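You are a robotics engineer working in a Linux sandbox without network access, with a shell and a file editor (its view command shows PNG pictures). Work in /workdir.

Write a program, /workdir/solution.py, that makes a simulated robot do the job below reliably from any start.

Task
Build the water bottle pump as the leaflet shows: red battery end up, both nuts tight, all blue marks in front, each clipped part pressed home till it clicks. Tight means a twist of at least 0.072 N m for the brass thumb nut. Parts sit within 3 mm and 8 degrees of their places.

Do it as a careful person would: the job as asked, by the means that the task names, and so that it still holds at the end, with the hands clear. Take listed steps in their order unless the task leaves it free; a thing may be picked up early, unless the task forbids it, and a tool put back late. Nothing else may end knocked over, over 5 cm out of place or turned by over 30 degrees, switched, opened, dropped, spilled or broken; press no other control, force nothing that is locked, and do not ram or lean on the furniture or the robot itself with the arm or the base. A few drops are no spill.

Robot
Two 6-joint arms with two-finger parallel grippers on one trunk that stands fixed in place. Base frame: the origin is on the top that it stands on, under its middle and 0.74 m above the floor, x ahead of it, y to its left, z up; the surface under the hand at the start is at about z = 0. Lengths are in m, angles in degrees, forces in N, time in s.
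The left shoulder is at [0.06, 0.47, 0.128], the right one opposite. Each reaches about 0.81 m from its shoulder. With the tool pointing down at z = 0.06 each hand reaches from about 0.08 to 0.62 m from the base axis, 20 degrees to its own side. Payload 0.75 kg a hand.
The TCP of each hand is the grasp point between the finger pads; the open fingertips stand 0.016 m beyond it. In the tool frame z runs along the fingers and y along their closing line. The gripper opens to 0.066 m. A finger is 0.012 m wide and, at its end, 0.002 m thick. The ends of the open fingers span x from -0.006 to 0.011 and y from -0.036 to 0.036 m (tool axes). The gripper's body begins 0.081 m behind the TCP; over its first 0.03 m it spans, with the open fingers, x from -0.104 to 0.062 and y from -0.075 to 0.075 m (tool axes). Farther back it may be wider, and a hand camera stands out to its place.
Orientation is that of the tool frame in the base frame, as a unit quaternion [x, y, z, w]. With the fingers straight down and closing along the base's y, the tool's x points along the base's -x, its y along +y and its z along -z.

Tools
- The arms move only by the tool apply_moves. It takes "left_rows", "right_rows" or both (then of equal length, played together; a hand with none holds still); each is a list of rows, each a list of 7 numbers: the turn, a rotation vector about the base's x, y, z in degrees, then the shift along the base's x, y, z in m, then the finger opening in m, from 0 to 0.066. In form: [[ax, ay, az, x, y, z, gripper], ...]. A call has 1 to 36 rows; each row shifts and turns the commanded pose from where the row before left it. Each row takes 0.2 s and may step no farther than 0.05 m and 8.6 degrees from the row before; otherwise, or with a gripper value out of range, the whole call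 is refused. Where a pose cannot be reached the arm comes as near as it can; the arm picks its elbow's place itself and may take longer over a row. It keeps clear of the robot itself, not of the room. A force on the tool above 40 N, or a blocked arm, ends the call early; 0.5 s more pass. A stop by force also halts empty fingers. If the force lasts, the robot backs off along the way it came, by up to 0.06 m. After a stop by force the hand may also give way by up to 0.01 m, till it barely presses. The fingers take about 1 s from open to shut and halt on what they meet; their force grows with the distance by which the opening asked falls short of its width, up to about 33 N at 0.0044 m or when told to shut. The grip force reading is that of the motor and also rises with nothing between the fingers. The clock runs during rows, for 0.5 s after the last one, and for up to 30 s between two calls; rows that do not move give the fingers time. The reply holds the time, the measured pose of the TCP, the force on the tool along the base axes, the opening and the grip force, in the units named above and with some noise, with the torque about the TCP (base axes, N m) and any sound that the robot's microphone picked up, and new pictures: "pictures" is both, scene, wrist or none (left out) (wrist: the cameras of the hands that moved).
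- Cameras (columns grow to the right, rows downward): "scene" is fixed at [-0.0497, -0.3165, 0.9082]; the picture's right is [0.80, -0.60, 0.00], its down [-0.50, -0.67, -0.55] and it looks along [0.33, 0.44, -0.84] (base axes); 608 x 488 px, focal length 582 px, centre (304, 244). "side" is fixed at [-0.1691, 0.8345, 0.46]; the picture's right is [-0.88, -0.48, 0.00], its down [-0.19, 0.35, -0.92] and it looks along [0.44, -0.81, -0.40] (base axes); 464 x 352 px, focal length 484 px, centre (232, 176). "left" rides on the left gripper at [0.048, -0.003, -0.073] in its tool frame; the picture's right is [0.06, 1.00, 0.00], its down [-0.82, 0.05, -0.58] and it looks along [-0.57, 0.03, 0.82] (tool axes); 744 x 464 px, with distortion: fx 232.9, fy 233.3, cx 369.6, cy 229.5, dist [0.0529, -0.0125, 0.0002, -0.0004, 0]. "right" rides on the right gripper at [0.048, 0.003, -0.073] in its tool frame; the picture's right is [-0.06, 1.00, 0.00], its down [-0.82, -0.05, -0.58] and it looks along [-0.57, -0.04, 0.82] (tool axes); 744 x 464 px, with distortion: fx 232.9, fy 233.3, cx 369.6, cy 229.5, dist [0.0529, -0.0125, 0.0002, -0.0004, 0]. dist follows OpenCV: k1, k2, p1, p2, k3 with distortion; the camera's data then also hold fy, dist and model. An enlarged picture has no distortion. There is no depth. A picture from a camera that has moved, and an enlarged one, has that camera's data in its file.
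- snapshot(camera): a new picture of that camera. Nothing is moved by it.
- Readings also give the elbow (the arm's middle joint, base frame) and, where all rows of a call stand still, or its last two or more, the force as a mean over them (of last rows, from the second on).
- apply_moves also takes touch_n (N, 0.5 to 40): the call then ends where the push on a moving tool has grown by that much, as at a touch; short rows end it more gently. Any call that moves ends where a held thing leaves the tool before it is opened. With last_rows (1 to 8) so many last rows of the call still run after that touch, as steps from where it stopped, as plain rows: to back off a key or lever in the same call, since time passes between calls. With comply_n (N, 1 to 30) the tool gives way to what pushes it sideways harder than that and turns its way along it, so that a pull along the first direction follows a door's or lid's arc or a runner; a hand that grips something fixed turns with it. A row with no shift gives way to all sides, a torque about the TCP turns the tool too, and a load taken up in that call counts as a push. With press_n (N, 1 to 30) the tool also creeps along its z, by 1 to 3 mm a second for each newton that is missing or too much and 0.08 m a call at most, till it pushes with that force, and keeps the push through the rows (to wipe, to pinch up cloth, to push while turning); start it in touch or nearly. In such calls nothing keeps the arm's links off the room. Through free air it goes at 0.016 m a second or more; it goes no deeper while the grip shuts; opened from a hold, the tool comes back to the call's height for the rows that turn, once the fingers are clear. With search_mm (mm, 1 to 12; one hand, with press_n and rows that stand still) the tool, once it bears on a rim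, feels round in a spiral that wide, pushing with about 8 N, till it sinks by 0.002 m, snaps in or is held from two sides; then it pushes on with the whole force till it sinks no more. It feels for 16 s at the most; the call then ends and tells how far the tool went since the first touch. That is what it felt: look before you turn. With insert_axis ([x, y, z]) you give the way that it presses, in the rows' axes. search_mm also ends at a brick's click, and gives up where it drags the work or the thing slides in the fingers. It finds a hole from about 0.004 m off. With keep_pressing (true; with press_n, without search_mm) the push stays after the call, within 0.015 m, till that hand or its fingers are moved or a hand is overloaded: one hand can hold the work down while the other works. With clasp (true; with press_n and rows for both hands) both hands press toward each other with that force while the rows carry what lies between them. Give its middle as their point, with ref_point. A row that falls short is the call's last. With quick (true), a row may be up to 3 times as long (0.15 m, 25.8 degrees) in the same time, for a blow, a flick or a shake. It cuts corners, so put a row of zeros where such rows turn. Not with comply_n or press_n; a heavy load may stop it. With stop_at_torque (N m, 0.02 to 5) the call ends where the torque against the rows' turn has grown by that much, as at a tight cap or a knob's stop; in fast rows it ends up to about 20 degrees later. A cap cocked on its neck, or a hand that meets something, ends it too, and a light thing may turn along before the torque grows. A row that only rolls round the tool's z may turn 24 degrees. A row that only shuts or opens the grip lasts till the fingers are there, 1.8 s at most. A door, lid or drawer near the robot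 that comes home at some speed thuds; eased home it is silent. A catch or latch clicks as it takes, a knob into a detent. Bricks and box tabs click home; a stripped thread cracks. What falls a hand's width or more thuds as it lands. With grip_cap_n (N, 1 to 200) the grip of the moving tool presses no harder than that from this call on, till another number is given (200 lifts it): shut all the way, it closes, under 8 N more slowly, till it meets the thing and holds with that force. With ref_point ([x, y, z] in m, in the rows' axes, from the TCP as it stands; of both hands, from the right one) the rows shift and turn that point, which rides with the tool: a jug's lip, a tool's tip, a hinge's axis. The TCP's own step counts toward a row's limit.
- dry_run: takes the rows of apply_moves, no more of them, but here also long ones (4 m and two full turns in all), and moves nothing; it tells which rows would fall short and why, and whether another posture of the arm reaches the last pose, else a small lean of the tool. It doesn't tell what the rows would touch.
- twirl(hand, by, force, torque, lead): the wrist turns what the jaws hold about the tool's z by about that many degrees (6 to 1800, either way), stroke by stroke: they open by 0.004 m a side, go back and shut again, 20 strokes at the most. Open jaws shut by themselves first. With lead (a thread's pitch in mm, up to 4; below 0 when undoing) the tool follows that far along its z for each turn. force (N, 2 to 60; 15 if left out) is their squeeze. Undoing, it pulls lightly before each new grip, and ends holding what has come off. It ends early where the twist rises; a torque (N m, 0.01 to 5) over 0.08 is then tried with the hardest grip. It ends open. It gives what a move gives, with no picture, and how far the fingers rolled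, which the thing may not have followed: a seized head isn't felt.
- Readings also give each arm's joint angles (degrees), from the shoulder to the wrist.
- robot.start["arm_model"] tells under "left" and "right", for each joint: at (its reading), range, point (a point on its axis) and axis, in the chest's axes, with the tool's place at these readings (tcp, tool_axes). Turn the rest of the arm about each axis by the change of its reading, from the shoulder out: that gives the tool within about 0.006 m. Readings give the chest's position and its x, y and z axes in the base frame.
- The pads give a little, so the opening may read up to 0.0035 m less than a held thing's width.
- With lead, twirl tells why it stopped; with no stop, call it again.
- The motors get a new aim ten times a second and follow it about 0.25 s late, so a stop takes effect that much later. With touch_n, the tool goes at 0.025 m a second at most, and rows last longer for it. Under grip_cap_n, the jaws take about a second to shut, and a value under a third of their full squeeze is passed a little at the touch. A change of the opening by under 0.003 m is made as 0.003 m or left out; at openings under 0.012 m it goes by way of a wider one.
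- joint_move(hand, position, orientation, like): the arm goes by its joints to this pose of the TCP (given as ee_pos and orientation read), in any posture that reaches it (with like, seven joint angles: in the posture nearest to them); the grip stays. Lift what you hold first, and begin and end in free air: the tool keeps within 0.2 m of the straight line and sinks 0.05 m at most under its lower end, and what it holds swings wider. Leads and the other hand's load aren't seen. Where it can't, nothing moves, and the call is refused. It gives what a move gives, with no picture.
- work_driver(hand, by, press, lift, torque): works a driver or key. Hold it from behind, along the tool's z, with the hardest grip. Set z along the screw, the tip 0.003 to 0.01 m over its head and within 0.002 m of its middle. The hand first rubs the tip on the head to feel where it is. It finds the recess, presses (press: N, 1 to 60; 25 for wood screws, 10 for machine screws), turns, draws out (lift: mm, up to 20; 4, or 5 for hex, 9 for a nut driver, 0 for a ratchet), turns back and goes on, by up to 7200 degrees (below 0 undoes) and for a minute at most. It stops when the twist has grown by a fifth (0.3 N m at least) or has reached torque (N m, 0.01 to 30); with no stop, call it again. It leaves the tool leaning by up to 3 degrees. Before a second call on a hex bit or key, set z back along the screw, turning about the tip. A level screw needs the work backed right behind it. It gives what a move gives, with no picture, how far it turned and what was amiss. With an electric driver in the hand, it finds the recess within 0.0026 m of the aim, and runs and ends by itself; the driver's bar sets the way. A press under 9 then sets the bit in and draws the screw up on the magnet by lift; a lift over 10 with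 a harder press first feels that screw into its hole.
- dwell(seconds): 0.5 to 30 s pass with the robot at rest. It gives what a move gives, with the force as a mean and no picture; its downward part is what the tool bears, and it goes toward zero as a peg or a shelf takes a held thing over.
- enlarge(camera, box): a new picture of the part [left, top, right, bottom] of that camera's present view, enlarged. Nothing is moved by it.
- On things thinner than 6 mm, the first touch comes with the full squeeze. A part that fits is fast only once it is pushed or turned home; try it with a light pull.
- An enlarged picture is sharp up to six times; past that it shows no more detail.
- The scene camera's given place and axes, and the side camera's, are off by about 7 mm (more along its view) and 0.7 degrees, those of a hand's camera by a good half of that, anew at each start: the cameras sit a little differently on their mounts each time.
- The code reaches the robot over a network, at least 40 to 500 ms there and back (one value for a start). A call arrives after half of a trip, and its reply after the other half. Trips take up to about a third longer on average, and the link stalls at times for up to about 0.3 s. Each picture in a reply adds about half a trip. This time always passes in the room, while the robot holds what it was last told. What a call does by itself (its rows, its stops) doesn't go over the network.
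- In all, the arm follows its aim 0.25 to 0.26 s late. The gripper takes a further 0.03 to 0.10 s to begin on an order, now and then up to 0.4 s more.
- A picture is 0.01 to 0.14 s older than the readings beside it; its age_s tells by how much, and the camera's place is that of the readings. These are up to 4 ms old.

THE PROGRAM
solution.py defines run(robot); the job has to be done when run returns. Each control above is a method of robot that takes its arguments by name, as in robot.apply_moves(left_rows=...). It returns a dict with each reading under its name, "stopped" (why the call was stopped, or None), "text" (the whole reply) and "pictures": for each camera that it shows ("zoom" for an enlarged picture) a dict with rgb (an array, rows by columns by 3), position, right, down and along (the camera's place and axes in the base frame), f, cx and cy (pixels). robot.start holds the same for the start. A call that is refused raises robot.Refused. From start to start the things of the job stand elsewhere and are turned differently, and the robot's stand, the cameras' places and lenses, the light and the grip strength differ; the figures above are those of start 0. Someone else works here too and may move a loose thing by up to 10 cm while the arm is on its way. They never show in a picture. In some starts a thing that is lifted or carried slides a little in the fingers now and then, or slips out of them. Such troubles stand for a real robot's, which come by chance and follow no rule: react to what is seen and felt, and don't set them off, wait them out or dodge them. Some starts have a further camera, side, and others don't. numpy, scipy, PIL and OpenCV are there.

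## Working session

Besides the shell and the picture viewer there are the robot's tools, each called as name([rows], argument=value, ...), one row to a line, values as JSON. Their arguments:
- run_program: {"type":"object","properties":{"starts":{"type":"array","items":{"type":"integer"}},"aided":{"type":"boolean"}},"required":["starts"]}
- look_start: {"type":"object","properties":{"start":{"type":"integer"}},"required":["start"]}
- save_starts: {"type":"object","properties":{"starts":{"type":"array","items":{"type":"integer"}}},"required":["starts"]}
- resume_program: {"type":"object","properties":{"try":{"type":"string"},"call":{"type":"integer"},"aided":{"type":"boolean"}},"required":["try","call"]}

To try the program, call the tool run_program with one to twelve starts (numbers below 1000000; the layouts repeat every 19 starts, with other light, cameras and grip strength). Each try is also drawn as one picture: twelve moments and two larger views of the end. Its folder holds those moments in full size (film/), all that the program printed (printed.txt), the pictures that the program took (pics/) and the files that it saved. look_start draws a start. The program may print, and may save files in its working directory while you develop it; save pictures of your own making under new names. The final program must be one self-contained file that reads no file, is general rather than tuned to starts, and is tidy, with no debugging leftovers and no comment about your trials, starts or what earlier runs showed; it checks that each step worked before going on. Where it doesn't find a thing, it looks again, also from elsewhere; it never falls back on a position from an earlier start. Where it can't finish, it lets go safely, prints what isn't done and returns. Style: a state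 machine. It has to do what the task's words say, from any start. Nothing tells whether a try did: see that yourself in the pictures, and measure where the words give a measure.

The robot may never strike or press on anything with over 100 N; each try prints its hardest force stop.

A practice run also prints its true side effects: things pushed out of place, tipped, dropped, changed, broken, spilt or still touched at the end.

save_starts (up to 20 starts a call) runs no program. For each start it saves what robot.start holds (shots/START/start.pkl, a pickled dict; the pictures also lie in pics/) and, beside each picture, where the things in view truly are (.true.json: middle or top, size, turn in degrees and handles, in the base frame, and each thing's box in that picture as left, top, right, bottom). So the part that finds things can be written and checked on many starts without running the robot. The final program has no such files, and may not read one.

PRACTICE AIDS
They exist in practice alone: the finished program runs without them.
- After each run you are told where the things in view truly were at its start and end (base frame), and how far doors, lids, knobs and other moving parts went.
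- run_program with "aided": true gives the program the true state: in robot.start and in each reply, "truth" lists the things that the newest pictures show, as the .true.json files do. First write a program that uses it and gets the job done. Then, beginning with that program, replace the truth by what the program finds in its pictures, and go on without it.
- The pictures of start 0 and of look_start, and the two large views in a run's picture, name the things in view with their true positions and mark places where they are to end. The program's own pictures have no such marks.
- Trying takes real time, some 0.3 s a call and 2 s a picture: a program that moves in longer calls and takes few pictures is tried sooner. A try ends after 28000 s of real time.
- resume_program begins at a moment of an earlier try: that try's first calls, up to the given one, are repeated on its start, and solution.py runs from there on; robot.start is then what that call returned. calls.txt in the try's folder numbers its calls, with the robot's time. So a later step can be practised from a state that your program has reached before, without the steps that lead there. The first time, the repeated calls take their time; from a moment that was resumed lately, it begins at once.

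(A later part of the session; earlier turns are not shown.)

```bash
cd /workdir && cat src/a_geom.py src/b_shapes.py src/c_parts.py src/c_tkinds.py
```

```text
import itertools
from dataclasses import dataclass, field
from functools import lru_cache

import cv2
import numpy as np
from scipy.spatial import ConvexHull
from scipy.spatial.transform import Rotation

MM = 0.001
DEG = np.pi / 180
EX, EY, EZ = np.eye(3)


# ---------------------------------------------------------------------------
# Geometry: poses are 4 x 4 matrices, twists are [turn, shift]
# ---------------------------------------------------------------------------

def norm(v):
    return np.sqrt((np.asarray(v) ** 2).sum(-1))


def unit(v):
    return v / np.maximum(norm(v), 1e-12)[..., None]


def rot(vector):
    return cv2.Rodrigues(np.asarray(vector, float))[0]


def rotvec(matrix):
    return Rotation.from_matrix(matrix[..., :3, :3]).as_rotvec()


def pose(R=None, p=(0, 0, 0)):
    T = np.eye(4)
    if R is not None:
        T[:3, :3] = R
    T[:3, 3] = p
    return T


def shift(x=0.0, y=0.0, z=0.0):
    return pose(None, (x, y, z))


def turn(axis, degrees):
    return pose(rot(np.asarray(axis) * degrees * DEG))


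def inv(T):
    return np.linalg.inv(T)


def apply(T, points):
    return np.asarray(points) @ T[:3, :3].T + T[:3, 3]


def nudged(T, twist):
    """T turned about its own origin and shifted, both along the outer axes."""
    return pose(rot(twist[:3]) @ T[:3, :3], T[:3, 3] + twist[3:])


def twist_between(A, B):
    return np.r_[rotvec(B[:3, :3] @ A[:3, :3].T), B[:3, 3] - A[:3, 3]]


def swing(a, b):
    """The shortest rotation that takes direction a to direction b."""
    axis = np.cross(a, b)
    if norm(axis) < 1e-9:
        return np.eye(3) if a @ b > 0 else rot(np.pi * unit(np.cross(a, EX + 0.3 * EY)))
    return rot(unit(axis) * np.arctan2(norm(axis), a @ b))


def angle(a, b):
    return np.arctan2(norm(np.cross(a, b)), np.dot(a, b))


def ball(middle, radius):
    """Points on a sphere."""
    return middle + radius * unit(np.array([way for way in itertools.product((-1.0, 0.0, 1.0), repeat=3) if any(way)]))


def level_grid(xs, ys, step):
    return np.array([(x, y, 0) for y in np.arange(*ys, step) for x in np.arange(*xs, step)])


def wrap(a):
    return (a + np.pi) % (2 * np.pi) - np.pi


class Chain:
    """Kinematics of one arm: waist, shoulder, elbow and a three-axis wrist."""

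    JOINTS = [0, 1, 3, 4, 5, 6]

    def __init__(self, model, chest):
        at = np.array(model["at"])[self.JOINTS] * DEG
        points = np.array(model["point"])[self.JOINTS] + chest
        axes = np.array(model["axis"])[self.JOINTS]
        self.shoulder, elbow, wrist = points[1], points[2], points[4]
        tcp = np.array(model["tcp"]) + chest
        self.upper, self.fore, self.hand = norm(elbow - self.shoulder), norm(wrist - elbow), norm(tcp - wrist)
        self.signs = np.sign([axes[0, 2], 1, 1, axes[3] @ (wrist - elbow), 1, axes[5] @ (tcp - wrist)])
        self.limits = np.sort(np.array(model["range"])[self.JOINTS] * DEG * self.signs[:, None], axis=1)
        rise = elbow - self.shoulder
        self.crook = np.arctan2(rise @ np.cross(axes[1], EZ), rise[2]) - at[1]

    def from_reading(self, angles):
        return np.array(angles)[self.JOINTS] * DEG * self.signs

    def to_reading(self, q):
        return np.insert(q * self.signs / DEG, 2, 0.0).tolist()

    def links(self, q):
        """The tool's pose, and a point on and the direction of each joint's axis."""
        R1 = rot(EZ * q[0])
        R3 = R1 @ rot(EY * (q[1] + q[2]))
        R4 = R3 @ rot(EZ * q[3])
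        R6 = R4 @ rot(EY * q[4]) @ rot(EZ * q[5])
        elbow = self.shoulder + self.upper * (R1 @ rot(EY * (q[1] + self.crook)))[:, 2]
        wrist = elbow + self.fore * R3[:, 2]
        points = np.array([self.shoulder, self.shoulder, elbow, wrist, wrist, wrist])
        axes = np.array([EZ, R1[:, 1], R1[:, 1], R3[:, 2], R4[:, 1], R6[:, 2]])
        return pose(R6, wrist + self.hand * R6[:, 2]), points, axes

    def forward(self, q):
        return self.links(q)[0]

    def jacobian(self, q):
        T, points, axes = self.links(q)
        return np.vstack([axes.T, np.cross(axes, T[:3, 3] - points).T])

    def inverse(self, T):
        """Joint angles for one tool pose or many; out of reach, the arm is stretched."""
        R = T[..., :3, :3]
        w = T[..., :3, 3] - self.hand * R[..., 2] - self.shoulder
        reach = norm(w)
        q0 = np.arctan2(w[..., 1], w[..., 0])
        cosine = (reach ** 2 - self.upper ** 2 - self.fore ** 2) / (2 * self.upper * self.fore)
        bend = np.arccos(np.clip(cosine, -1, 1))
        lean = (np.arccos(w[..., 2] / reach)
                - np.arctan2(self.fore * np.sin(bend), self.upper + self.fore * np.cos(bend)))
        forearm = Rotation.from_euler("ZY", np.stack([q0, lean + bend], -1).reshape(-1, 2)).as_matrix()
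        W = np.swapaxes(forearm.reshape(R.shape), -1, -2) @ R
        return np.stack([q0, lean - self.crook, bend + self.crook, np.arctan2(W[..., 1, 2], W[..., 0, 2]),
                         np.arccos(np.clip(W[..., 2, 2], -1, 1)), np.arctan2(W[..., 2, 1], -W[..., 2, 0])], -1)

    def room(self, q):
        """How far (rad) the joints are from their limits and from a stretched elbow or wrist."""
        room = np.minimum(q - self.limits[:, 0], self.limits[:, 1] - q).min(-1)
        return np.minimum(room, np.minimum(q[..., 2] - self.crook, q[..., 4]) - 10 * DEG)


# ---------------------------------------------------------------------------
# Shapes: they give the edges to look for and the distances to keep
# ---------------------------------------------------------------------------

CORE = -999.0


def spaced(length, step):
    """Fractions that divide a length into pieces of about one step."""
    count = max(1, round(length / step))
    return (np.arange(count) + 0.5) / count


class Solid:
    """A profile of (radius, height) corners in mm, swept round a rectangle of half sizes `half`.

    The profile runs anticlockwise; the radius CORE fills the middle.  `paint` names the colour of
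    all faces, or of each face in turn."""

    def __init__(self, profile, paint, half=(0, 0), at=(0, 0, 0), step=1.0, rims=True):
        self.corners = np.array([complex(*corner) for corner in profile]) * MM
        self.half, self.step = np.array(half) * MM, step * MM
        self.at = at if np.shape(at) == (4, 4) else pose(None, np.array(at) * MM)
        self.back = inv(self.at)
        sides = np.roll(self.corners, -1) - self.corners
        self.lengths = np.abs(sides)
        self.ways = sides / self.lengths
        self.normals = -1j * self.ways
        self.real = self.corners.real > 0.5 * CORE * MM
        self.paint = np.resize(paint.split(), len(profile))
        extent = self.half + self.corners.real.max()
        self.box = apply(self.at, list(itertools.product(
            (-extent[0], extent[0]), (-extent[1], extent[1]), (self.corners.imag.min(), self.corners.imag.max()))))
        self.hubs = self.half * np.array([[1, 1], [-1, 1], [-1, -1], [1, -1]])
        self.rims = np.concatenate([self.rim(i) for i in np.flatnonzero(self.real)], axis=1)
        if not rims:
            self.rims = self.rims[:, :0]

    def loop(self, corner, step):
        """Points round the solid at one place of the profile, with their level outward directions."""
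        feet, outward = [], []
        for k in range(4):
            if corner.real > 0:
                turns = (k + spaced(corner.real * np.pi / 2, step)) * np.pi / 2
                feet.append(np.tile(self.hubs[k], (len(turns), 1)))
                outward.append(turns)
            side = self.hubs[(k + 1) % 4] - self.hubs[k]
            if norm(side) > 0:
                inset = max(0.0, -corner.real)
                along = inset + spaced(norm(side) - 2 * inset, step) * (norm(side) - 2 * inset)
                feet.append(self.hubs[k] + np.outer(along, unit(side)))
                outward.append(np.full(len(along), (k + 1) * np.pi / 2))
        feet, turns = np.vstack(feet), np.concatenate(outward)
        outward = np.column_stack([np.cos(turns), np.sin(turns), 0 * turns])
        return np.column_stack([feet, np.full(len(feet), corner.imag)]) + corner.real * outward, outward

    def rim(self, i):
        """Points, tangents and the two faces' normals along the edge at corner i."""
        points, outward = self.loop(self.corners[i], self.step)
        faces = [n.real * outward + n.imag * EZ for n in (self.normals[i - 1], self.normals[i])]
        return np.array([points, np.cross(EZ, outward), *faces])

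    def outline(self, eye):
        """The same along the lines where a curved face turns away from the eye."""
        lines = []
        for i in np.flatnonzero(self.real & np.roll(self.real, -1) & (self.normals.real > 0.2)):
            if self.lengths[i] < 0.9 * self.step:
                continue
            start, n = self.corners[i], self.normals[i]
            along = start + spaced(self.lengths[i], self.step) * self.lengths[i] * self.ways[i]
            for k, hub in enumerate(self.hubs):
                if start.real == 0:
                    pairs = [(k * np.pi / 2, (k + 1) * np.pi / 2)]
                else:
                    sight = complex(*(eye[:2] - hub))
                    cosine = (start.real - n.imag * (eye[2] - start.imag) / n.real) / (abs(sight) + 1e-9)
                    turns = np.angle(sight) + np.array([-1, 1]) * np.arccos(np.clip(cosine, -1, 1))
                    pairs = [(t, t) for t in turns if abs(cosine) < 1 and int(t // (np.pi / 2)) % 4 == k]
                for pair in pairs:
                    out = [np.array([np.cos(t), np.sin(t), 0]) for t in pair]
                    points = np.r_[hub, 0] + np.outer(along.real, out[0]) + np.outer(along.imag, EZ)
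                    rest = [self.ways[i].real * out[0] + self.ways[i].imag * EZ]
                    rest += [n.real * o + n.imag * EZ for o in out]
                    lines.append(np.array([points, *(np.broadcast_to(v, points.shape) for v in rest)]))
        return lines

    def edges(self, eye):
        """Points, tangents and outward directions of the edges that face the eye."""
        eye = apply(self.back, eye)
        points, tangents, first, second = np.concatenate([self.rims, *self.outline(eye)], axis=1)
        sight = unit(eye - points)
        facing = np.maximum((sight * first).sum(1), (sight * second).sum(1)) > -1e-6
        R = self.at[:3, :3]
        return np.array([apply(self.at, points), tangents @ R.T, unit(first + second) @ R.T])[:, facing]

    def skin(self, step):
        """Points spread over the faces, with their normals and paints."""
        inner = -self.half.min()
        for i in np.flatnonzero(self.real | np.roll(self.real, -1)):
            start, end = (complex(max(c.real, inner), c.imag) for c in np.roll(self.corners, -i)[:2])
            if abs(end - start) > 1.4 * MM:
                for t in spaced(abs(end - start), step):
                    points, outward = self.loop(start + t * (end - start), step)
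                    normals = self.normals[i].real * outward + self.normals[i].imag * EZ
                    yield apply(self.at, points), normals @ self.at[:3, :3].T, np.full(len(points), self.paint[i])

    def distance(self, points):
        points = apply(self.back, points)
        x, y = np.abs(points[:, 0]) - self.half[0], np.abs(points[:, 1]) - self.half[1]
        radius = np.hypot(np.maximum(x, 0), np.maximum(y, 0)) + np.minimum(np.maximum(x, y), 0)
        local = ((radius + 1j * points[:, 2])[:, None] - self.corners) * self.ways.conj()
        gaps = np.abs(local - np.clip(local.real, 0, self.lengths))
        nearest = np.arange(len(points)), gaps.argmin(1)
        return np.where(local.imag[nearest] > 1e-9, -1, 1) * gaps[nearest]


def block(size, at, paint, step=1.0):
    """A box of `size` whose underside has its middle at `at`, in mm."""
    return Solid([(CORE, 0), (0, 0), (0, size[2]), (CORE, size[2])], paint, (size[0] / 2, size[1] / 2), at, step)


def filled(profile, paint, **options):
    return Solid([(CORE, profile[0][1]), *profile, (CORE, profile[-1][1])], paint, **options)


def tube(inner, outer, bottom, top, paint, **options):
    return Solid([(inner, bottom), (outer, bottom), (outer, top), (inner, top)], paint, **options)


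def bar(start, end, radius, paint, rims=False):
    start, end = np.array(start, float), np.array(end, float)
    at = pose(swing(EZ, unit(end - start)), start * MM)
    return filled([(radius, 0), (radius, norm(end - start))], paint, at=at, rims=rims)


class Shape:
    def __init__(self, *solids):
        self.solids = solids
        box = np.vstack([solid.box for solid in solids])
        self.low, self.high = box.min(0), box.max(0)
        self.middle, self.radius = (self.low + self.high) / 2, norm(self.high - self.low) / 2
        skin = [patch for solid in solids for patch in solid.skin(max(2.5 * MM, self.radius / 14))]
        self.points, self.normals, self.paints = (np.concatenate(column) for column in zip(*skin))
        self.hull = np.vstack([self.points, *(apply(solid.at, solid.rims[0, ::3]) for solid in solids)])

    def edges(self, eye):
        return np.concatenate([solid.edges(eye) for solid in self.solids], axis=1)

    def distance(self, points, far=0.02):
        """Signed distance; beyond `far` it is only a lower bound."""
        gaps = norm(np.maximum(np.maximum(self.low - points, points - self.high), 0))
        near = gaps < far
        if near.any():
            gaps[near] = np.min([solid.distance(points[near]) for solid in self.solids], axis=0)
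        return gaps

    def hides(self, points, eye):
        """Which points cannot be seen from the eye because of this shape."""
        rays = unit(eye - points) + 1e-12
        crossings = np.array([self.low - points, self.high - points]) / rays
        travelled = np.maximum(crossings.min(0).max(1), 0.0) + 0.1 * MM
        end = np.minimum(crossings.max(0).min(1), norm(eye - points))
        hidden = np.zeros(len(points), bool)
        live = np.flatnonzero(travelled < end)
        for k in range(24):
            if len(live) == 0:
                break
            gaps = self.distance(points[live] + travelled[live, None] * rays[live])
            hidden[live] = gaps < 0
            travelled[live] += gaps + (0.4 + 0.12 * k) * MM
            live = live[(gaps >= 0) & (travelled[live] < end[live])]
        return hidden


@dataclass(eq=False)
class Body:
    shape: Shape
    T: np.ndarray

    @property
    def middle(self):
        return apply(self.T, self.shape.middle)

    def distance(self, points, far=0.02):
        return self.shape.distance((points - self.T[:3, 3]) @ self.T[:3, :3], far)

    def hides(self, points, eye):
        back = inv(self.T)
        return self.shape.hides(apply(back, points), apply(back, eye))


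def lofted(*slices):
    """The corners of level rectangles, each given as (z, x from, x to, y from, y to) in mm."""
    return np.array([(x, y, z) for z, *ends in slices for x in ends[:2] for y in ends[2:]]) * MM


class Hulls:
    """The union of the convex hulls of sets of corners."""

    def __init__(self, *corner_sets):
        self.corner_sets = corner_sets
        hulls = [ConvexHull(corners) for corners in corner_sets]
        planes = [np.unique(hull.equations.round(5), axis=0) for hull in hulls]
        self.planes, self.firsts = np.vstack(planes), np.cumsum([0, *map(len, planes[:-1])])
        sides = [hull.points[np.delete(face, k)] for hull in hulls for i, face in enumerate(hull.simplices)
                 for k, j in enumerate(hull.neighbors[i]) if i < j and norm(hull.equations[i] - hull.equations[j]) > 1e-4]
        self.points = np.vstack([*corner_sets, *(a + np.outer(spaced(norm(b - a), 14 * MM), b - a) for a, b in sides)])

    def distance(self, points):
        gaps = self.planes[:, :3] @ points.T + self.planes[:, 3:]
        return np.min([part.max(0) for part in np.split(gaps, self.firsts[1:])], axis=0)


# ---------------------------------------------------------------------------
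# The kit's parts, in mm, each upright as it sits in the pump with its front toward -x
# ---------------------------------------------------------------------------

OVAL = (0, 18)
BASE = Shape(
    filled([(28.55, 23.45), (28.55, 33.95), (25.4, 33.95), (25.4, 37.25), (23.3, 39.95)], "pale", half=OVAL, step=2),
    Solid([(8.05, 39.95), (12.4, 39.95), (12.4, 45.8), (9.35, 45.95), (8.05, 43.65)], "pale", at=(0, 11, 0)),
    Solid([(9.4, 39.95), (12.1, 39.95), (12.1, 53.85), (10.7, 53.95), (9.4, 51.65)], "dark", at=(0, -15.5, 0)),
    *(filled([(1.98, 39.95), (1.98, 116.5)], "steel", at=(0, y, 0), rims=False) for y in (-34, 34)))
VALVE = Shape(filled([(7.52, 0.15), (7.52, 11.2), (4, 14.8)], "red"))
BATTERY = Shape(filled([(8.91, 0.4), (8.91, 53.5), (8.91, 62.9)], "blue blue red red red"),
                filled([(3.93, 62.9), (3.93, 64.5)], "steel"))
HEAD = Shape(Solid([(CORE, 9), (8.2, 9), (8.2, 0), (13, 0), (13, 8.95), (13, 12.05), (13, 21.6), (12.6, 22.1),
                    (5.6, 22.1), (4.4, 19.5), (4.4, 15), (CORE, 15)], "dark" + " cream" * 3 + " dark" + " cream" * 7))
MOTOR = Shape(filled([(2.7, 0), (3.75, 1), (3.75, 5.4)], "brass"),
              filled([(12, 5.4), (12, 34.35), (12, 38.8)], "steel steel dark dark dark"))
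SPACER = Shape(tube(2.58, 5.97, 0, 66.9, "white"))
NUT = Shape(Solid([(2.4, 0), (7.2, 0), (7.3, 9.5), (6.9, 10), (2.4, 10)], "brass"))
RING = Shape(Solid([(9.7, 0), (16, 0), (16, 7.5), (15.6, 8), (9.7, 8)], "sky"))
KEY = Shape(filled([(2.9, 0), (2.9, 5.5)], "steel"), filled([(11.75, 5.5), (11.75, 13.2), (11.2, 14)], "steel"))
SHELL = Shape(tube(26, 28.5, 0, 94.4, "dark", half=OVAL, step=2))
LID = Shape(
    filled([(25.4, 0), (25.4, 5.9), (28.5, 5.9), (28.5, 15.4), (26.05, 18)], "dark", half=OVAL, step=2),
    Solid([(3.3, 18), (8.87, 18), (8.87, 26.3), (4.5, 26.4), (3.3, 24.8)], "white", at=(0, -16, 0)),
    Solid([(4.4, 18), (8.03, 18), (8.03, 26), (5.6, 26), (4.4, 23.8)], "steel", at=(0, 26, 0)))
SPOUT_LINE = [(0, 0, 23.9), (0, 0, 35.3), (0, 2.5, 40.1), (0, 7.1, 42.65), (0, 56.3, 48.5), (0, 60.8, 47.6),
              (0, 64.5, 44.2), (0, 70.4, 29.45)]
SPOUT = Shape(filled([(2.75, 0.1), (3.82, 1.2), (3.82, 7)], "steel"), filled([(7.33, 7), (7.33, 23.9)], "dark"),
              *(bar(a, b, 3.47, "steel") for a, b in zip(SPOUT_LINE, SPOUT_LINE[1:])))
CIRCUIT = Shape(
    block((21.9, 79.9, 1.6), (0, 0, 0), "green"), *(block((9.1, 40.1, 1.6), (x, 0, 0), "green") for x in (-15.5, 15.5)),
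    block((13.8, 13.8, 8.6), (0, 0, 1.6), "dark"), block((8.2, 14.1, 0.3), (-16, 0, 6.2), "blue"),
    filled([(3.05, 10.2), (3.05, 11.7)], "red"), *(tube(3, 3.01, 0, 1.6, "green", at=(0, y, 0)) for y in (-34, 34)))
BOARD_TOP = 9 * MM
BOARD = Shape(block((269.7, 619.7, 8.7), (-20, 0, -9), "board", step=6))
HOLDERS = [Shape(solid) for solid in (
    tube(9.55, 13, 0.4, 11, "dark", at=(-35, 100, 0)), tube(4.55, 13.05, 0.4, 7, "dark", at=(-105, 225, 0)),
    tube(3.7, 10.5, 0.4, 8, "dark", at=(-105, -245, 0)), tube(4.3, 9.4, 0.2, 8.8, "dark", at=(50, -283, 0)),
    block((15.8, 6, 43.6), (50, -246, 0), "dark", step=2), tube(35, 35.95, 0, 13, "dark", step=2),
    *(block((31.6, 7.1, 11.8), (50, y, 0), "dark", step=2) for y in (141.8, 188.2)),
    *(block((8.9, 33.5, 28.5), (x, 0, 0), "dark", step=2) for x in (-33.4, 33.4)))]


@dataclass(eq=False)
class Kind:
    """A shape, the paint that gives it away (None: only its edges do) and the tilts at which it can lie."""
    shape: Shape
    cue: str
    tilts: tuple
    round: bool = True


KINDS = dict(
    valve=Kind(VALVE, "red", (0, 25, 90, 180)), battery=Kind(BATTERY, "red", (0, 90, 180)),
    head=Kind(HEAD, "cream", (0, 25, 90, 155, 180)), motor=Kind(MOTOR, None, (0, 90, 180)),
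    spacer=Kind(SPACER, None, (0, 90)), circuit=Kind(CIRCUIT, "green", (0, 160), round=False),
    nut=Kind(NUT, "brass", (0, 90)), shell=Kind(SHELL, "dark", (0, -90), round=False),
    lid=Kind(LID, "dark", (0, 180), round=False), spout=Kind(SPOUT, "dark", (0, 90, -90), round=False),
    ring=Kind(RING, "sky", (0, 25, 90)), key=Kind(KEY, None, (0, 30, 90, 180)))
```

```bash
cd /workdir && cat src/d_vision.py src/g_find.py
```

```text
# ---------------------------------------------------------------------------
# Vision: shapes are fitted to the edges in pictures
# ---------------------------------------------------------------------------

def camera_pose(picture):
    axes = np.column_stack([picture["right"], picture["down"], picture["along"]])
    return pose(Rotation.from_matrix(axes).as_matrix(), picture["position"])


def sample(image, pixels):
    """Bilinear samples at pixels given as column + i row; zero outside the image."""
    flat = np.asarray(pixels, np.complex64).ravel()
    padded = np.resize(flat, (-(-len(flat) // 256), 256))
    values = cv2.remap(image, padded.view(np.float32).reshape(-1, 256, 2), None, cv2.INTER_LINEAR)
    return values.reshape(padded.size, -1)[:len(flat)].reshape(np.shape(pixels) + image.shape[2:])


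def response(field_, pixels, normals):
    """How strongly an edge field shows an edge across the given normals."""
    values, doubled = sample(field_, pixels), normals * normals
    return values[..., 0] * doubled.real + values[..., 1] * doubled.imag


# Each paint's ranges of lightness, saturation and hue, on a log scale and compared with the board.
ANY = (-999, 999)
PAINTS = {"red": (ANY, (0.5, 2), (-8, 16)), "brass": (ANY, (0.55, 2), (38, 62)), "cream": (ANY, (0.17, 0.48), (34, 52)),
          "green": (ANY, (0.16, 2), (105, 160)), "sky": (ANY, (0.3, 2), (-178, -153)), "blue": (ANY, (0.33, 2), (-157, -128)),
          "dark": ((-9, -0.4), (-1, 0.22), ANY), "white": ((-0.5, 9), (-1, 0.19), ANY), "steel": ((-1.1, 9), (-1, 0.3), ANY)}


def log_colour(rgb):
    return np.log(rgb + np.float32(8))


def likeness(colours, paint):
    """How well log colours match a paint, from 0 to 1."""
    red, green, blue = np.moveaxis(colours, -1, 0)
    chroma = red - (green + blue) / 2 + 0.866j * (green - blue)
    result = 1.0
    for value, (low, high), ease in zip((colours.mean(-1), np.abs(chroma), np.angle(chroma, True)), PAINTS[paint], (0.3, 0.08, 5)):
        result = result * np.clip(0.5 + np.minimum(value - low, high - value) / ease, 0, 1)
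    return result


class View:
    """A picture without distortion, the pose T of its camera and its field of colour edges.

    Pixels are complex numbers.  The field holds each edge's strength at twice its angle."""

    def __init__(self, picture, T, masks=(), grey=0.0):
        self.rgb, self.T, self.f, self.grey = picture["rgb"], T, picture["f"], grey
        self.centre = complex(picture["cx"], picture["cy"]) - (0.5 + 0.5j)
        self.clear = np.ones(self.rgb.shape[:2], np.float32)
        self.clear[:3], self.clear[-3:], self.clear[:, :3], self.clear[:, -3:] = 0, 0, 0, 0
        for corners in masks:
            cv2.fillConvexPoly(self.clear, self.outline(corners), 0)
        tones = cv2.GaussianBlur(np.sqrt(self.rgb.astype(np.float32) + 12), (0, 0), 0.9)
        gx, gy = cv2.Scharr(tones, -1, 1, 0, scale=1 / 32), cv2.Scharr(tones, -1, 0, 1, scale=1 / 32)
        total = np.ones((1, 3), np.float32)
        self.field = cv2.merge([cv2.transform(gx * gx - gy * gy, total), cv2.transform(2 * gx * gy, total)])
        strength = cv2.magnitude(self.field[..., 0], self.field[..., 1])
        self.noise = 8 * np.median(strength[::5, ::5]) + 0.004
        self.levels = {0: self.field * (self.clear / (strength + 2 * self.noise))[..., None]}

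    @property
    def eye(self):
        return self.T[:3, 3]

    def blurred(self, sigma):
        sigma = round(sigma)
        if sigma not in self.levels:
            self.levels[sigma] = cv2.GaussianBlur(self.levels[0], (0, 0), sigma) * np.float32(np.hypot(1, sigma / 2))
        return self.levels[sigma]

    def local(self, points):
        return (points - self.eye) @ self.T[:3, :3]

    def project(self, points):
        local = self.local(points)
        return self.centre + self.f * (local[..., 0] + 1j * local[..., 1]) / np.maximum(local[..., 2], 0.004)

    def ray(self, pixel):
        offset = (pixel - self.centre) / self.f
        return self.T[:3, :3] @ unit(np.array([offset.real, offset.imag, 1]))

    def outline(self, points):
        """The convex outline of those points that lie before the camera."""
        pixels = self.project(points[self.local(points)[:, 2] > 0.004])
        pixels = np.column_stack([pixels.real, pixels.imag]) if len(pixels) else [[-99, -99]]
        return cv2.convexHull(np.clip(pixels, -3e4, 3e4).astype(np.int32))

    def colours(self, points):
        return log_colour(sample(self.rgb, self.project(points))) - self.grey

    def scale(self, points):
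        """Pixels per metre at the points."""
        return self.f / np.maximum(self.local(points)[..., 2], 0.004)

    def trace(self, points, tangents):
        """Pixels of edge points and the unit normals of the edges in the picture."""
        pixels = self.project(points)
        along = self.project(points + 0.1 * MM * tangents) - pixels
        return pixels, 1j * along / (np.abs(along) + 1e-12)

    def shows(self, points):
        return sample(self.clear, self.project(points)) > 0.99

    def nearest_edges(self, pixels, normals, spread):
        """For each point the offset along its normal of the likeliest edge, and that edge's clarity."""
        reach = int(2.5 * np.max(spread)) + 2
        offsets = np.arange(-reach, reach + 1.0)
        line = pixels[:, None] + offsets * normals[:, None]
        strength = np.sqrt(np.maximum(response(self.field, line, normals[:, None]), 0))
        left, middle, right = strength[:, :-2], strength[:, 1:-1], strength[:, 2:]
        clarity = (middle >= left) * (middle > right) * middle ** 2 / (middle ** 2 + self.noise)
        merit = clarity * middle ** 0.25 * np.exp(-0.5 * (offsets[1:-1] / spread[:, None]) ** 2)
        best = np.arange(len(pixels)), merit.argmax(1)
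        curve = np.maximum(2 * middle[best] - left[best] - right[best], 1e-9)
        return offsets[1:-1][best[1]] + np.clip(0.5 * (right[best] - left[best]) / curve, -1, 1), clarity[best]


def unhidden(view, points, outward, bodies):
    keep = np.ones(len(points), bool)
    for body in bodies:
        keep[keep] = ~body.hides((points + 0.25 * MM * outward)[keep], view.eye)
    return keep


def visible_edges(view, bodies, others=(), most=500, border=60):
    """Points and tangents of the bodies' edges that the view should show."""
    found = []
    for body in bodies:
        points, tangents, outward = body.shape.edges(apply(inv(body.T), view.eye))
        found.append([apply(body.T, points), tangents @ body.T[:3, :3].T, outward @ body.T[:3, :3].T])
    edges = np.concatenate(found, axis=1)
    pixels, (height, width) = view.project(edges[0]), view.clear.shape
    inside = (np.abs(pixels.real - width / 2) < width / 2 + border) & (np.abs(pixels.imag - height / 2) < height / 2 + border)
    across = norm(np.cross(edges[1], unit(edges[0] - view.eye)))
    edges = edges[:, inside & (across > np.arange(len(across)) * 0.618 % 1)]
    if edges.shape[1] > 2 * most:
        edges = edges[:, np.linspace(0, edges.shape[1] - 1, 2 * most).astype(int)]
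    return edges[:2, unhidden(view, edges[0], edges[2], [*bodies, *others])]


def paint_match(views, body, others=()):
    """How well the faces that the views should show have their paints; small patches count for more."""
    points, normals = apply(body.T, body.shape.points), body.shape.normals @ body.T[:3, :3].T
    matches = {}
    for view in views:
        facing = np.flatnonzero(((unit(view.eye - points) * normals).sum(1) > 0.25) & view.shows(points))
        for paint in set(body.shape.paints[facing]):
            chosen = facing[body.shape.paints[facing] == paint]
            chosen = chosen[::1 + len(chosen) // 80]
            chosen = chosen[unhidden(view, points[chosen], normals[chosen], [body, *others])]
            if len(chosen):
                matches.setdefault(paint, []).extend(likeness(view.colours(points[chosen]), paint))
    weights = [np.sqrt(len(values)) for values in matches.values()]
    return np.dot(weights, [np.mean(values) for values in matches.values()]) / max(sum(weights), 1)


def spread_of(turns, shifts, axes=np.eye(3), lever=np.zeros(3)):
    """Covariance of a twist from deviations (degrees, mm) along `axes`, turning about a point at -lever."""
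    basis = np.zeros((6, 6))
    basis[:3, :3] = axes * turns * DEG
    basis[3:, 3:] = axes * shifts * MM
    basis[3:, :3] = np.cross(basis[:3, :3].T, lever).T
    return basis @ basis.T


@dataclass
class Fit:
    T: np.ndarray
    score: float
    count: int
    spread: np.ndarray
    views: int = 1


def refine(sights, start, prior, spread, widths=(1.5, 1.2, 0.8, 0.5, 0.3, 0.2)):
    """Robust least squares for the pose of edges; sights are (view, points, tangents) in the edges' frame."""
    T, stiffness = start, inv(spread)
    result, slack = Fit(T, 0.0, 0, spread), (0.1 if len(sights) == 1 else 0.25) * MM
    for width in widths:
        H, g = stiffness.copy(), stiffness @ twist_between(T, prior)
        agreement, shares = [], []
        for view, points, tangents in sights:
            if len(points) == 0:
                continue
            points, tangents = apply(T, points), tangents @ T[:3, :3].T
            shown = view.shows(points)
            if not shown.any():
                continue
            points = points[shown]
            pixels, normals = view.trace(points, tangents[shown])
            scale = view.scale(points)
            search = np.clip(max(width * MM, slack) * scale, 0.8 + 1.5 * width, 14)
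            offsets, clarity = view.nearest_edges(pixels, normals, search)
            radial = -((pixels - view.centre) * normals.conj()).real / view.f
            pull = scale[:, None] * np.column_stack([normals.real, normals.imag, radial]) @ view.T[:3, :3].T
            J = np.hstack([np.cross(points - T[:3, 3], pull), pull])
            weights = clarity / (1 + (offsets / search) ** 2) ** 2 / (1 + (0.25 * MM * scale) ** 2)
            H += J.T @ (weights[:, None] * J)
            g += J.T @ (weights * offsets)
            agreement.append(clarity * np.exp(-0.5 * offsets ** 2 / (0.6 + (slack * scale) ** 2)))
            bins = (np.angle(normals ** 2) // (np.pi / 6)).astype(int) % 12
            shares.append(np.bincount(bins)[bins] ** -0.5)
            shares[-1] /= shares[-1].mean()
        if not agreement:
            return Fit(T, 0.0, 0, spread)
        T = nudged(T, np.linalg.solve(H, g))
        agreement = np.concatenate(agreement) * np.concatenate(shares)
        result = Fit(T, agreement.sum() / (len(agreement) + 8), len(agreement), inv(H), len(shares))
    return result


def best_shifts(view, points, tangents, reach):
    """Scores and shifts across the line of sight, up to `reach`, that lay edges well onto the picture."""
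    thin = max(1, len(points) // 130)
    points, tangents = points[::thin], tangents[::thin]
    pixels, normals = view.trace(points, tangents)
    scale = np.median(view.scale(points))
    pitch = max(1.5, reach * scale / 14)
    steps = np.arange(-14, 15) * pitch
    steps = steps[np.abs(steps) <= reach * scale + pitch]
    grid = steps + 1j * steps[:, None]
    scores = response(view.blurred(0.6 * pitch), pixels + grid[..., None], normals).mean(-1).astype(np.float32)
    peaks = (scores == cv2.dilate(scores, np.ones((3, 3)))) & (scores > 0.6 * scores.max())
    return [(score, view.T[:3, :2] @ [move.real, move.imag] / scale) for score, move in zip(scores[peaks], grid[peaks])]


def scattered(spread, count):
    """Twists drawn from a covariance, the first of them zero."""
    draws = np.random.default_rng(count).normal(size=(count, 6))
    draws[0] = 0
    return draws @ np.linalg.cholesky(spread).T


def fit_bodies(views, bodies, frame, spread, reach, others=(), tries=3, guesses=1):
    """Fit the pose of a frame that carries the bodies; they may lie `reach` off in the first view."""
    def sights_at(T):
        moved, back = [Body(body.shape, T @ inv(frame) @ body.T) for body in bodies], inv(T)
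        edges = [visible_edges(view, moved, others) for view in views]
        return [(view, apply(back, e[0]), e[1] @ T[:3, :3]) for view, e in zip(views, edges)]

    sights = sights_at(frame)
    view, points, tangents = sights[0]
    starts = []
    if reach > 0 and len(points) > 8:
        middle = points.mean(0)
        ray = unit(apply(frame, middle) - view.eye)
        for twist in scattered(spread, guesses):
            T = nudged(frame, twist)
            aside = apply(frame, middle) - apply(T, middle)
            T = shift(*(aside - ray * (aside @ ray))) @ T
            starts += [(score, shift(*move) @ T)
                       for score, move in best_shifts(view, apply(T, points), tangents @ T[:3, :3].T, reach)]
    starts = [T for _, T in sorted(starts, key=lambda start: -start[0])[:tries]] or [frame]
    best = max((refine(sights, T, frame, spread) for T in starts), key=lambda fit: fit.score)
    return refine(sights_at(best.T), best.T, frame, spread, widths=(0.6, 0.3, 0.2, 0.15, 0.15))


def board_guesses(view):
    """Fits of the board to a picture that shows the table, the best first."""
    rim = BOARD.solids[0].rim(2)[:2, ::3]
    points, tangents = apply(BOARD.solids[0].at, rim[0]), rim[1]
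    places = np.stack(np.meshgrid(np.arange(0.15, 0.56, 0.01), np.arange(-0.3, 0.31, 0.01), BOARD_TOP), -1)
    edges, peaks = view.blurred(5 * MM * view.scale(places.mean((0, 1, 2)))), []
    for yaw in range(-30, 31, 2):
        T = turn(EZ, yaw)
        scores = response(edges, *view.trace(apply(T, points) + places, apply(T, tangents))).mean(-1).astype(np.float32)
        tops = scores == cv2.dilate(scores, np.ones((5, 5)))
        peaks += [(score, shift(*place[0]) @ T) for score, place in zip(scores[tops], places[tops])]
    fits = [fit_bodies([view], [Body(shape, T) for shape in (BOARD, BASE, *HOLDERS)], T, spread_of([0.7, 0.7, 2], 15),
                       0.015, tries=4, guesses=20)
            for _, T in sorted(peaks, key=lambda peak: -peak[0])[:4]]
    return sorted(fits, key=lambda fit: -fit.score)


# ---------------------------------------------------------------------------
# Finding loose parts
# ---------------------------------------------------------------------------

WORK_AREA = Hulls(lofted((-9, -330, 185, -480, 375), (25, -330, 185, -480, 375)))
CLUTTER, STANDS = [Hulls(zone) for zone in KEEP_OUT[2:]], [Hulls(zone) for zone in TRUNK]


def floor_height(frame, point):
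    """The height of the board or, beside it, of the table."""
    return frame[2, 3] - BOARD_TOP * (BOARD.distance(apply(inv(frame), [point]) * [1, 1, 0])[0] > 1 * MM)


def unexplained(view, frame, known):
    """A mask of the work area without the known bodies and the zones to keep out of, and its pixels per metre."""
    free = np.zeros_like(view.clear)
    cv2.fillConvexPoly(free, view.outline(apply(frame, WORK_AREA.points)), 1)
    covers = [apply(body.T @ solid.at, solid.rims[0]) if solid.rims.size else apply(body.T, solid.box)
              for body in known[1:] for solid in body.shape.solids]
    for points in covers + [apply(frame, zone.points) for zone in CLUTTER] + [zone.points for zone in STANDS]:
        cv2.fillConvexPoly(free, view.outline(points), 0)
    scale = view.f * view.ray(complex(*free.shape[::-1]) / 2)[2] / (frame[2, 3] - view.eye[2])
    return cv2.erode(free * view.clear, np.ones((3 + 2 * int(1.5 * MM * scale),) * 2)), scale


def clues(view, kind, frame, known, count):
    """Strengths of and rays toward the spots that look most like the kind."""
    free, scale = unexplained(view, frame, known)
    if kind.cue:
        marks = likeness(log_colour(cv2.blur(view.rgb, (3, 3))[::2, ::2]) - view.grey, kind.cue)
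        size = np.median(np.ptp(kind.shape.points[kind.shape.paints == kind.cue], axis=0))
    else:
        rims = apply(frame @ BOARD.solids[0].at, BOARD.solids[0].rims[0]).reshape(2, -1, 3)
        cv2.polylines(free, [view.outline(rim) for rim in rims], True, 0, 6 + int(2 * MM * scale))
        marks, size = norm(view.levels[0][::2, ::2]) > 0.6, 0.024
    density = cv2.GaussianBlur((marks * free[::2, ::2]).astype(np.float32), (0, 0), 0.19 * size * scale)
    found = []
    while len(found) < count and density.max() > (0.22 if kind.cue else 25 / scale):
        row, column = np.unravel_index(density.argmax(), density.shape)
        found.append((density.max(), view.ray(2 * complex(column, row))))
        cv2.circle(density, (int(column), int(row)), int(0.6 * size * scale), 0, -1)
    return found


def resting_poses(kind, frame, eye, ray):
    """Poses in which the kind could lie with its telling paint on the ray."""
    shape = kind.shape
    anchors = [shape.points[shape.paints == kind.cue].mean(0)] if kind.cue else [
        shape.low * EZ + t * (shape.high - shape.low) * EZ for t in spaced(shape.high[2], 0.03)]
    for tilt, anchor in itertools.product(kind.tilts, anchors):
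        yaws = 1 if kind.round and tilt % 180 == 0 else int(np.clip(shape.radius / 0.0012, 12, 36))
        for yaw in np.arange(yaws) * 360 / yaws:
            T = turn(EZ, yaw) @ turn(EY, tilt) @ shift(*-anchor)
            height, place = -apply(T, shape.hull)[:, 2].min(), frame[:3, 3]
            for _ in range(2):
                place = eye + ray * (floor_height(frame, place) + height - eye[2]) / ray[2]
            yield shift(*place) @ T


def fit_part(views, shape, T, spread, reach, others, **options):
    """Fit a part about its middle; the score tells how well both its edges and its paints match."""
    middle = shift(*shape.middle)
    fit = fit_bodies(views, [Body(shape, T)], T @ middle, spread, reach, others, **options)
    fit.T = fit.T @ inv(middle)
    fit.score *= paint_match(views, Body(shape, fit.T), others) ** 0.7
    return fit


def ranged(views, shape, T, ray):
    """T moved along a ray to where the views agree with it best."""
    steps, scores = np.arange(-0.022, 0.012, 0.001), 0
    for view in views:
        points, tangents = visible_edges(view, [Body(shape, T)], most=110, border=300)
        if len(points):
            edges = view.blurred(0.5 * MM * view.scale(T[:3, 3]))
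            scores += response(edges, *view.trace(points + steps[:, None, None] * ray, tangents)).mean(1)
    return shift(*steps[np.argmax(scores - 2 * np.abs(steps))] * ray) @ T


def recognise(views, kind, frame, known, ray):
    """The best fit of the kind to what the first view shows along the ray; the other views have to agree."""
    shape, view, starts = kind.shape, views[0], []
    reach = 4 * MM + (0.45 if kind.cue in (None, "dark") else 0.25) * shape.radius
    for T in resting_poses(kind, frame, view.eye, ray):
        points, tangents = visible_edges(view, [Body(shape, T)], most=110, border=300)
        if len(points) > 8:
            starts += [(score * len(points) ** 0.2, shift(*(move - ray * move[2] / ray[2])) @ T)
                       for score, move in best_shifts(view, points, tangents, reach)]
    starts = sorted(starts, key=lambda start: -start[0])[:16]
    starts.sort(key=lambda start: -start[0] * (0.2 + paint_match([view], Body(shape, start[1]))))
    best = Fit(None, 0.0, 0, None)
    for _, T in starts[:6]:
        middle = apply(T, shape.middle)
        seconds = [other for other in views[1:] if other.shows(ball(middle, 0.4 * shape.radius)).all()][:2]
        near = [body for body in known[1:] if any(in_line(body, other.eye, middle, shape.radius) for other in (view, *seconds))]
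        fit = fit_part([view], shape, T, spread_of(7, [6, 6, 4]), 0.15 * shape.radius, near, tries=2, guesses=12)
        if seconds and fit.score > 0.6 * best.score + 0.1:
            T = ranged(seconds, shape, fit.T, unit(middle - view.eye))
            fit = fit_part([view, *seconds], shape, T, spread_of(10, 6), 0, near)
        best = max(best, fit, key=lambda fit: fit.score * (fit.count / fit.views) ** 0.25)
    return best


def in_line(body, eye, target, radius):
    """Whether a body may hide some of a ball round the target."""
    ray = unit(target - eye)
    along = np.clip((body.middle - eye) @ ray, 0, norm(target - eye))
    return norm(body.middle - eye - along * ray) < body.shape.radius + radius


def candidates(views, kind, frame, known, most):
    """Fits of the kind at the likeliest spots in the views, the best first."""
    spots = sorted(((strength, i, ray) for i, view in enumerate(views) for strength, ray in clues(view, kind, frame, known, 3)),
                   key=lambda spot: -spot[0])
    fits = []
    for _, i, ray in spots[:most]:
        view = views[i]
        fits.append(recognise([view, *views[:i], *views[i + 1:]], kind, frame, known, ray))
        if fits[-1].score > 0.62:
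            break
    return sorted((fit for fit in fits if fit.score > 0.25), key=lambda fit: -fit.score)
```

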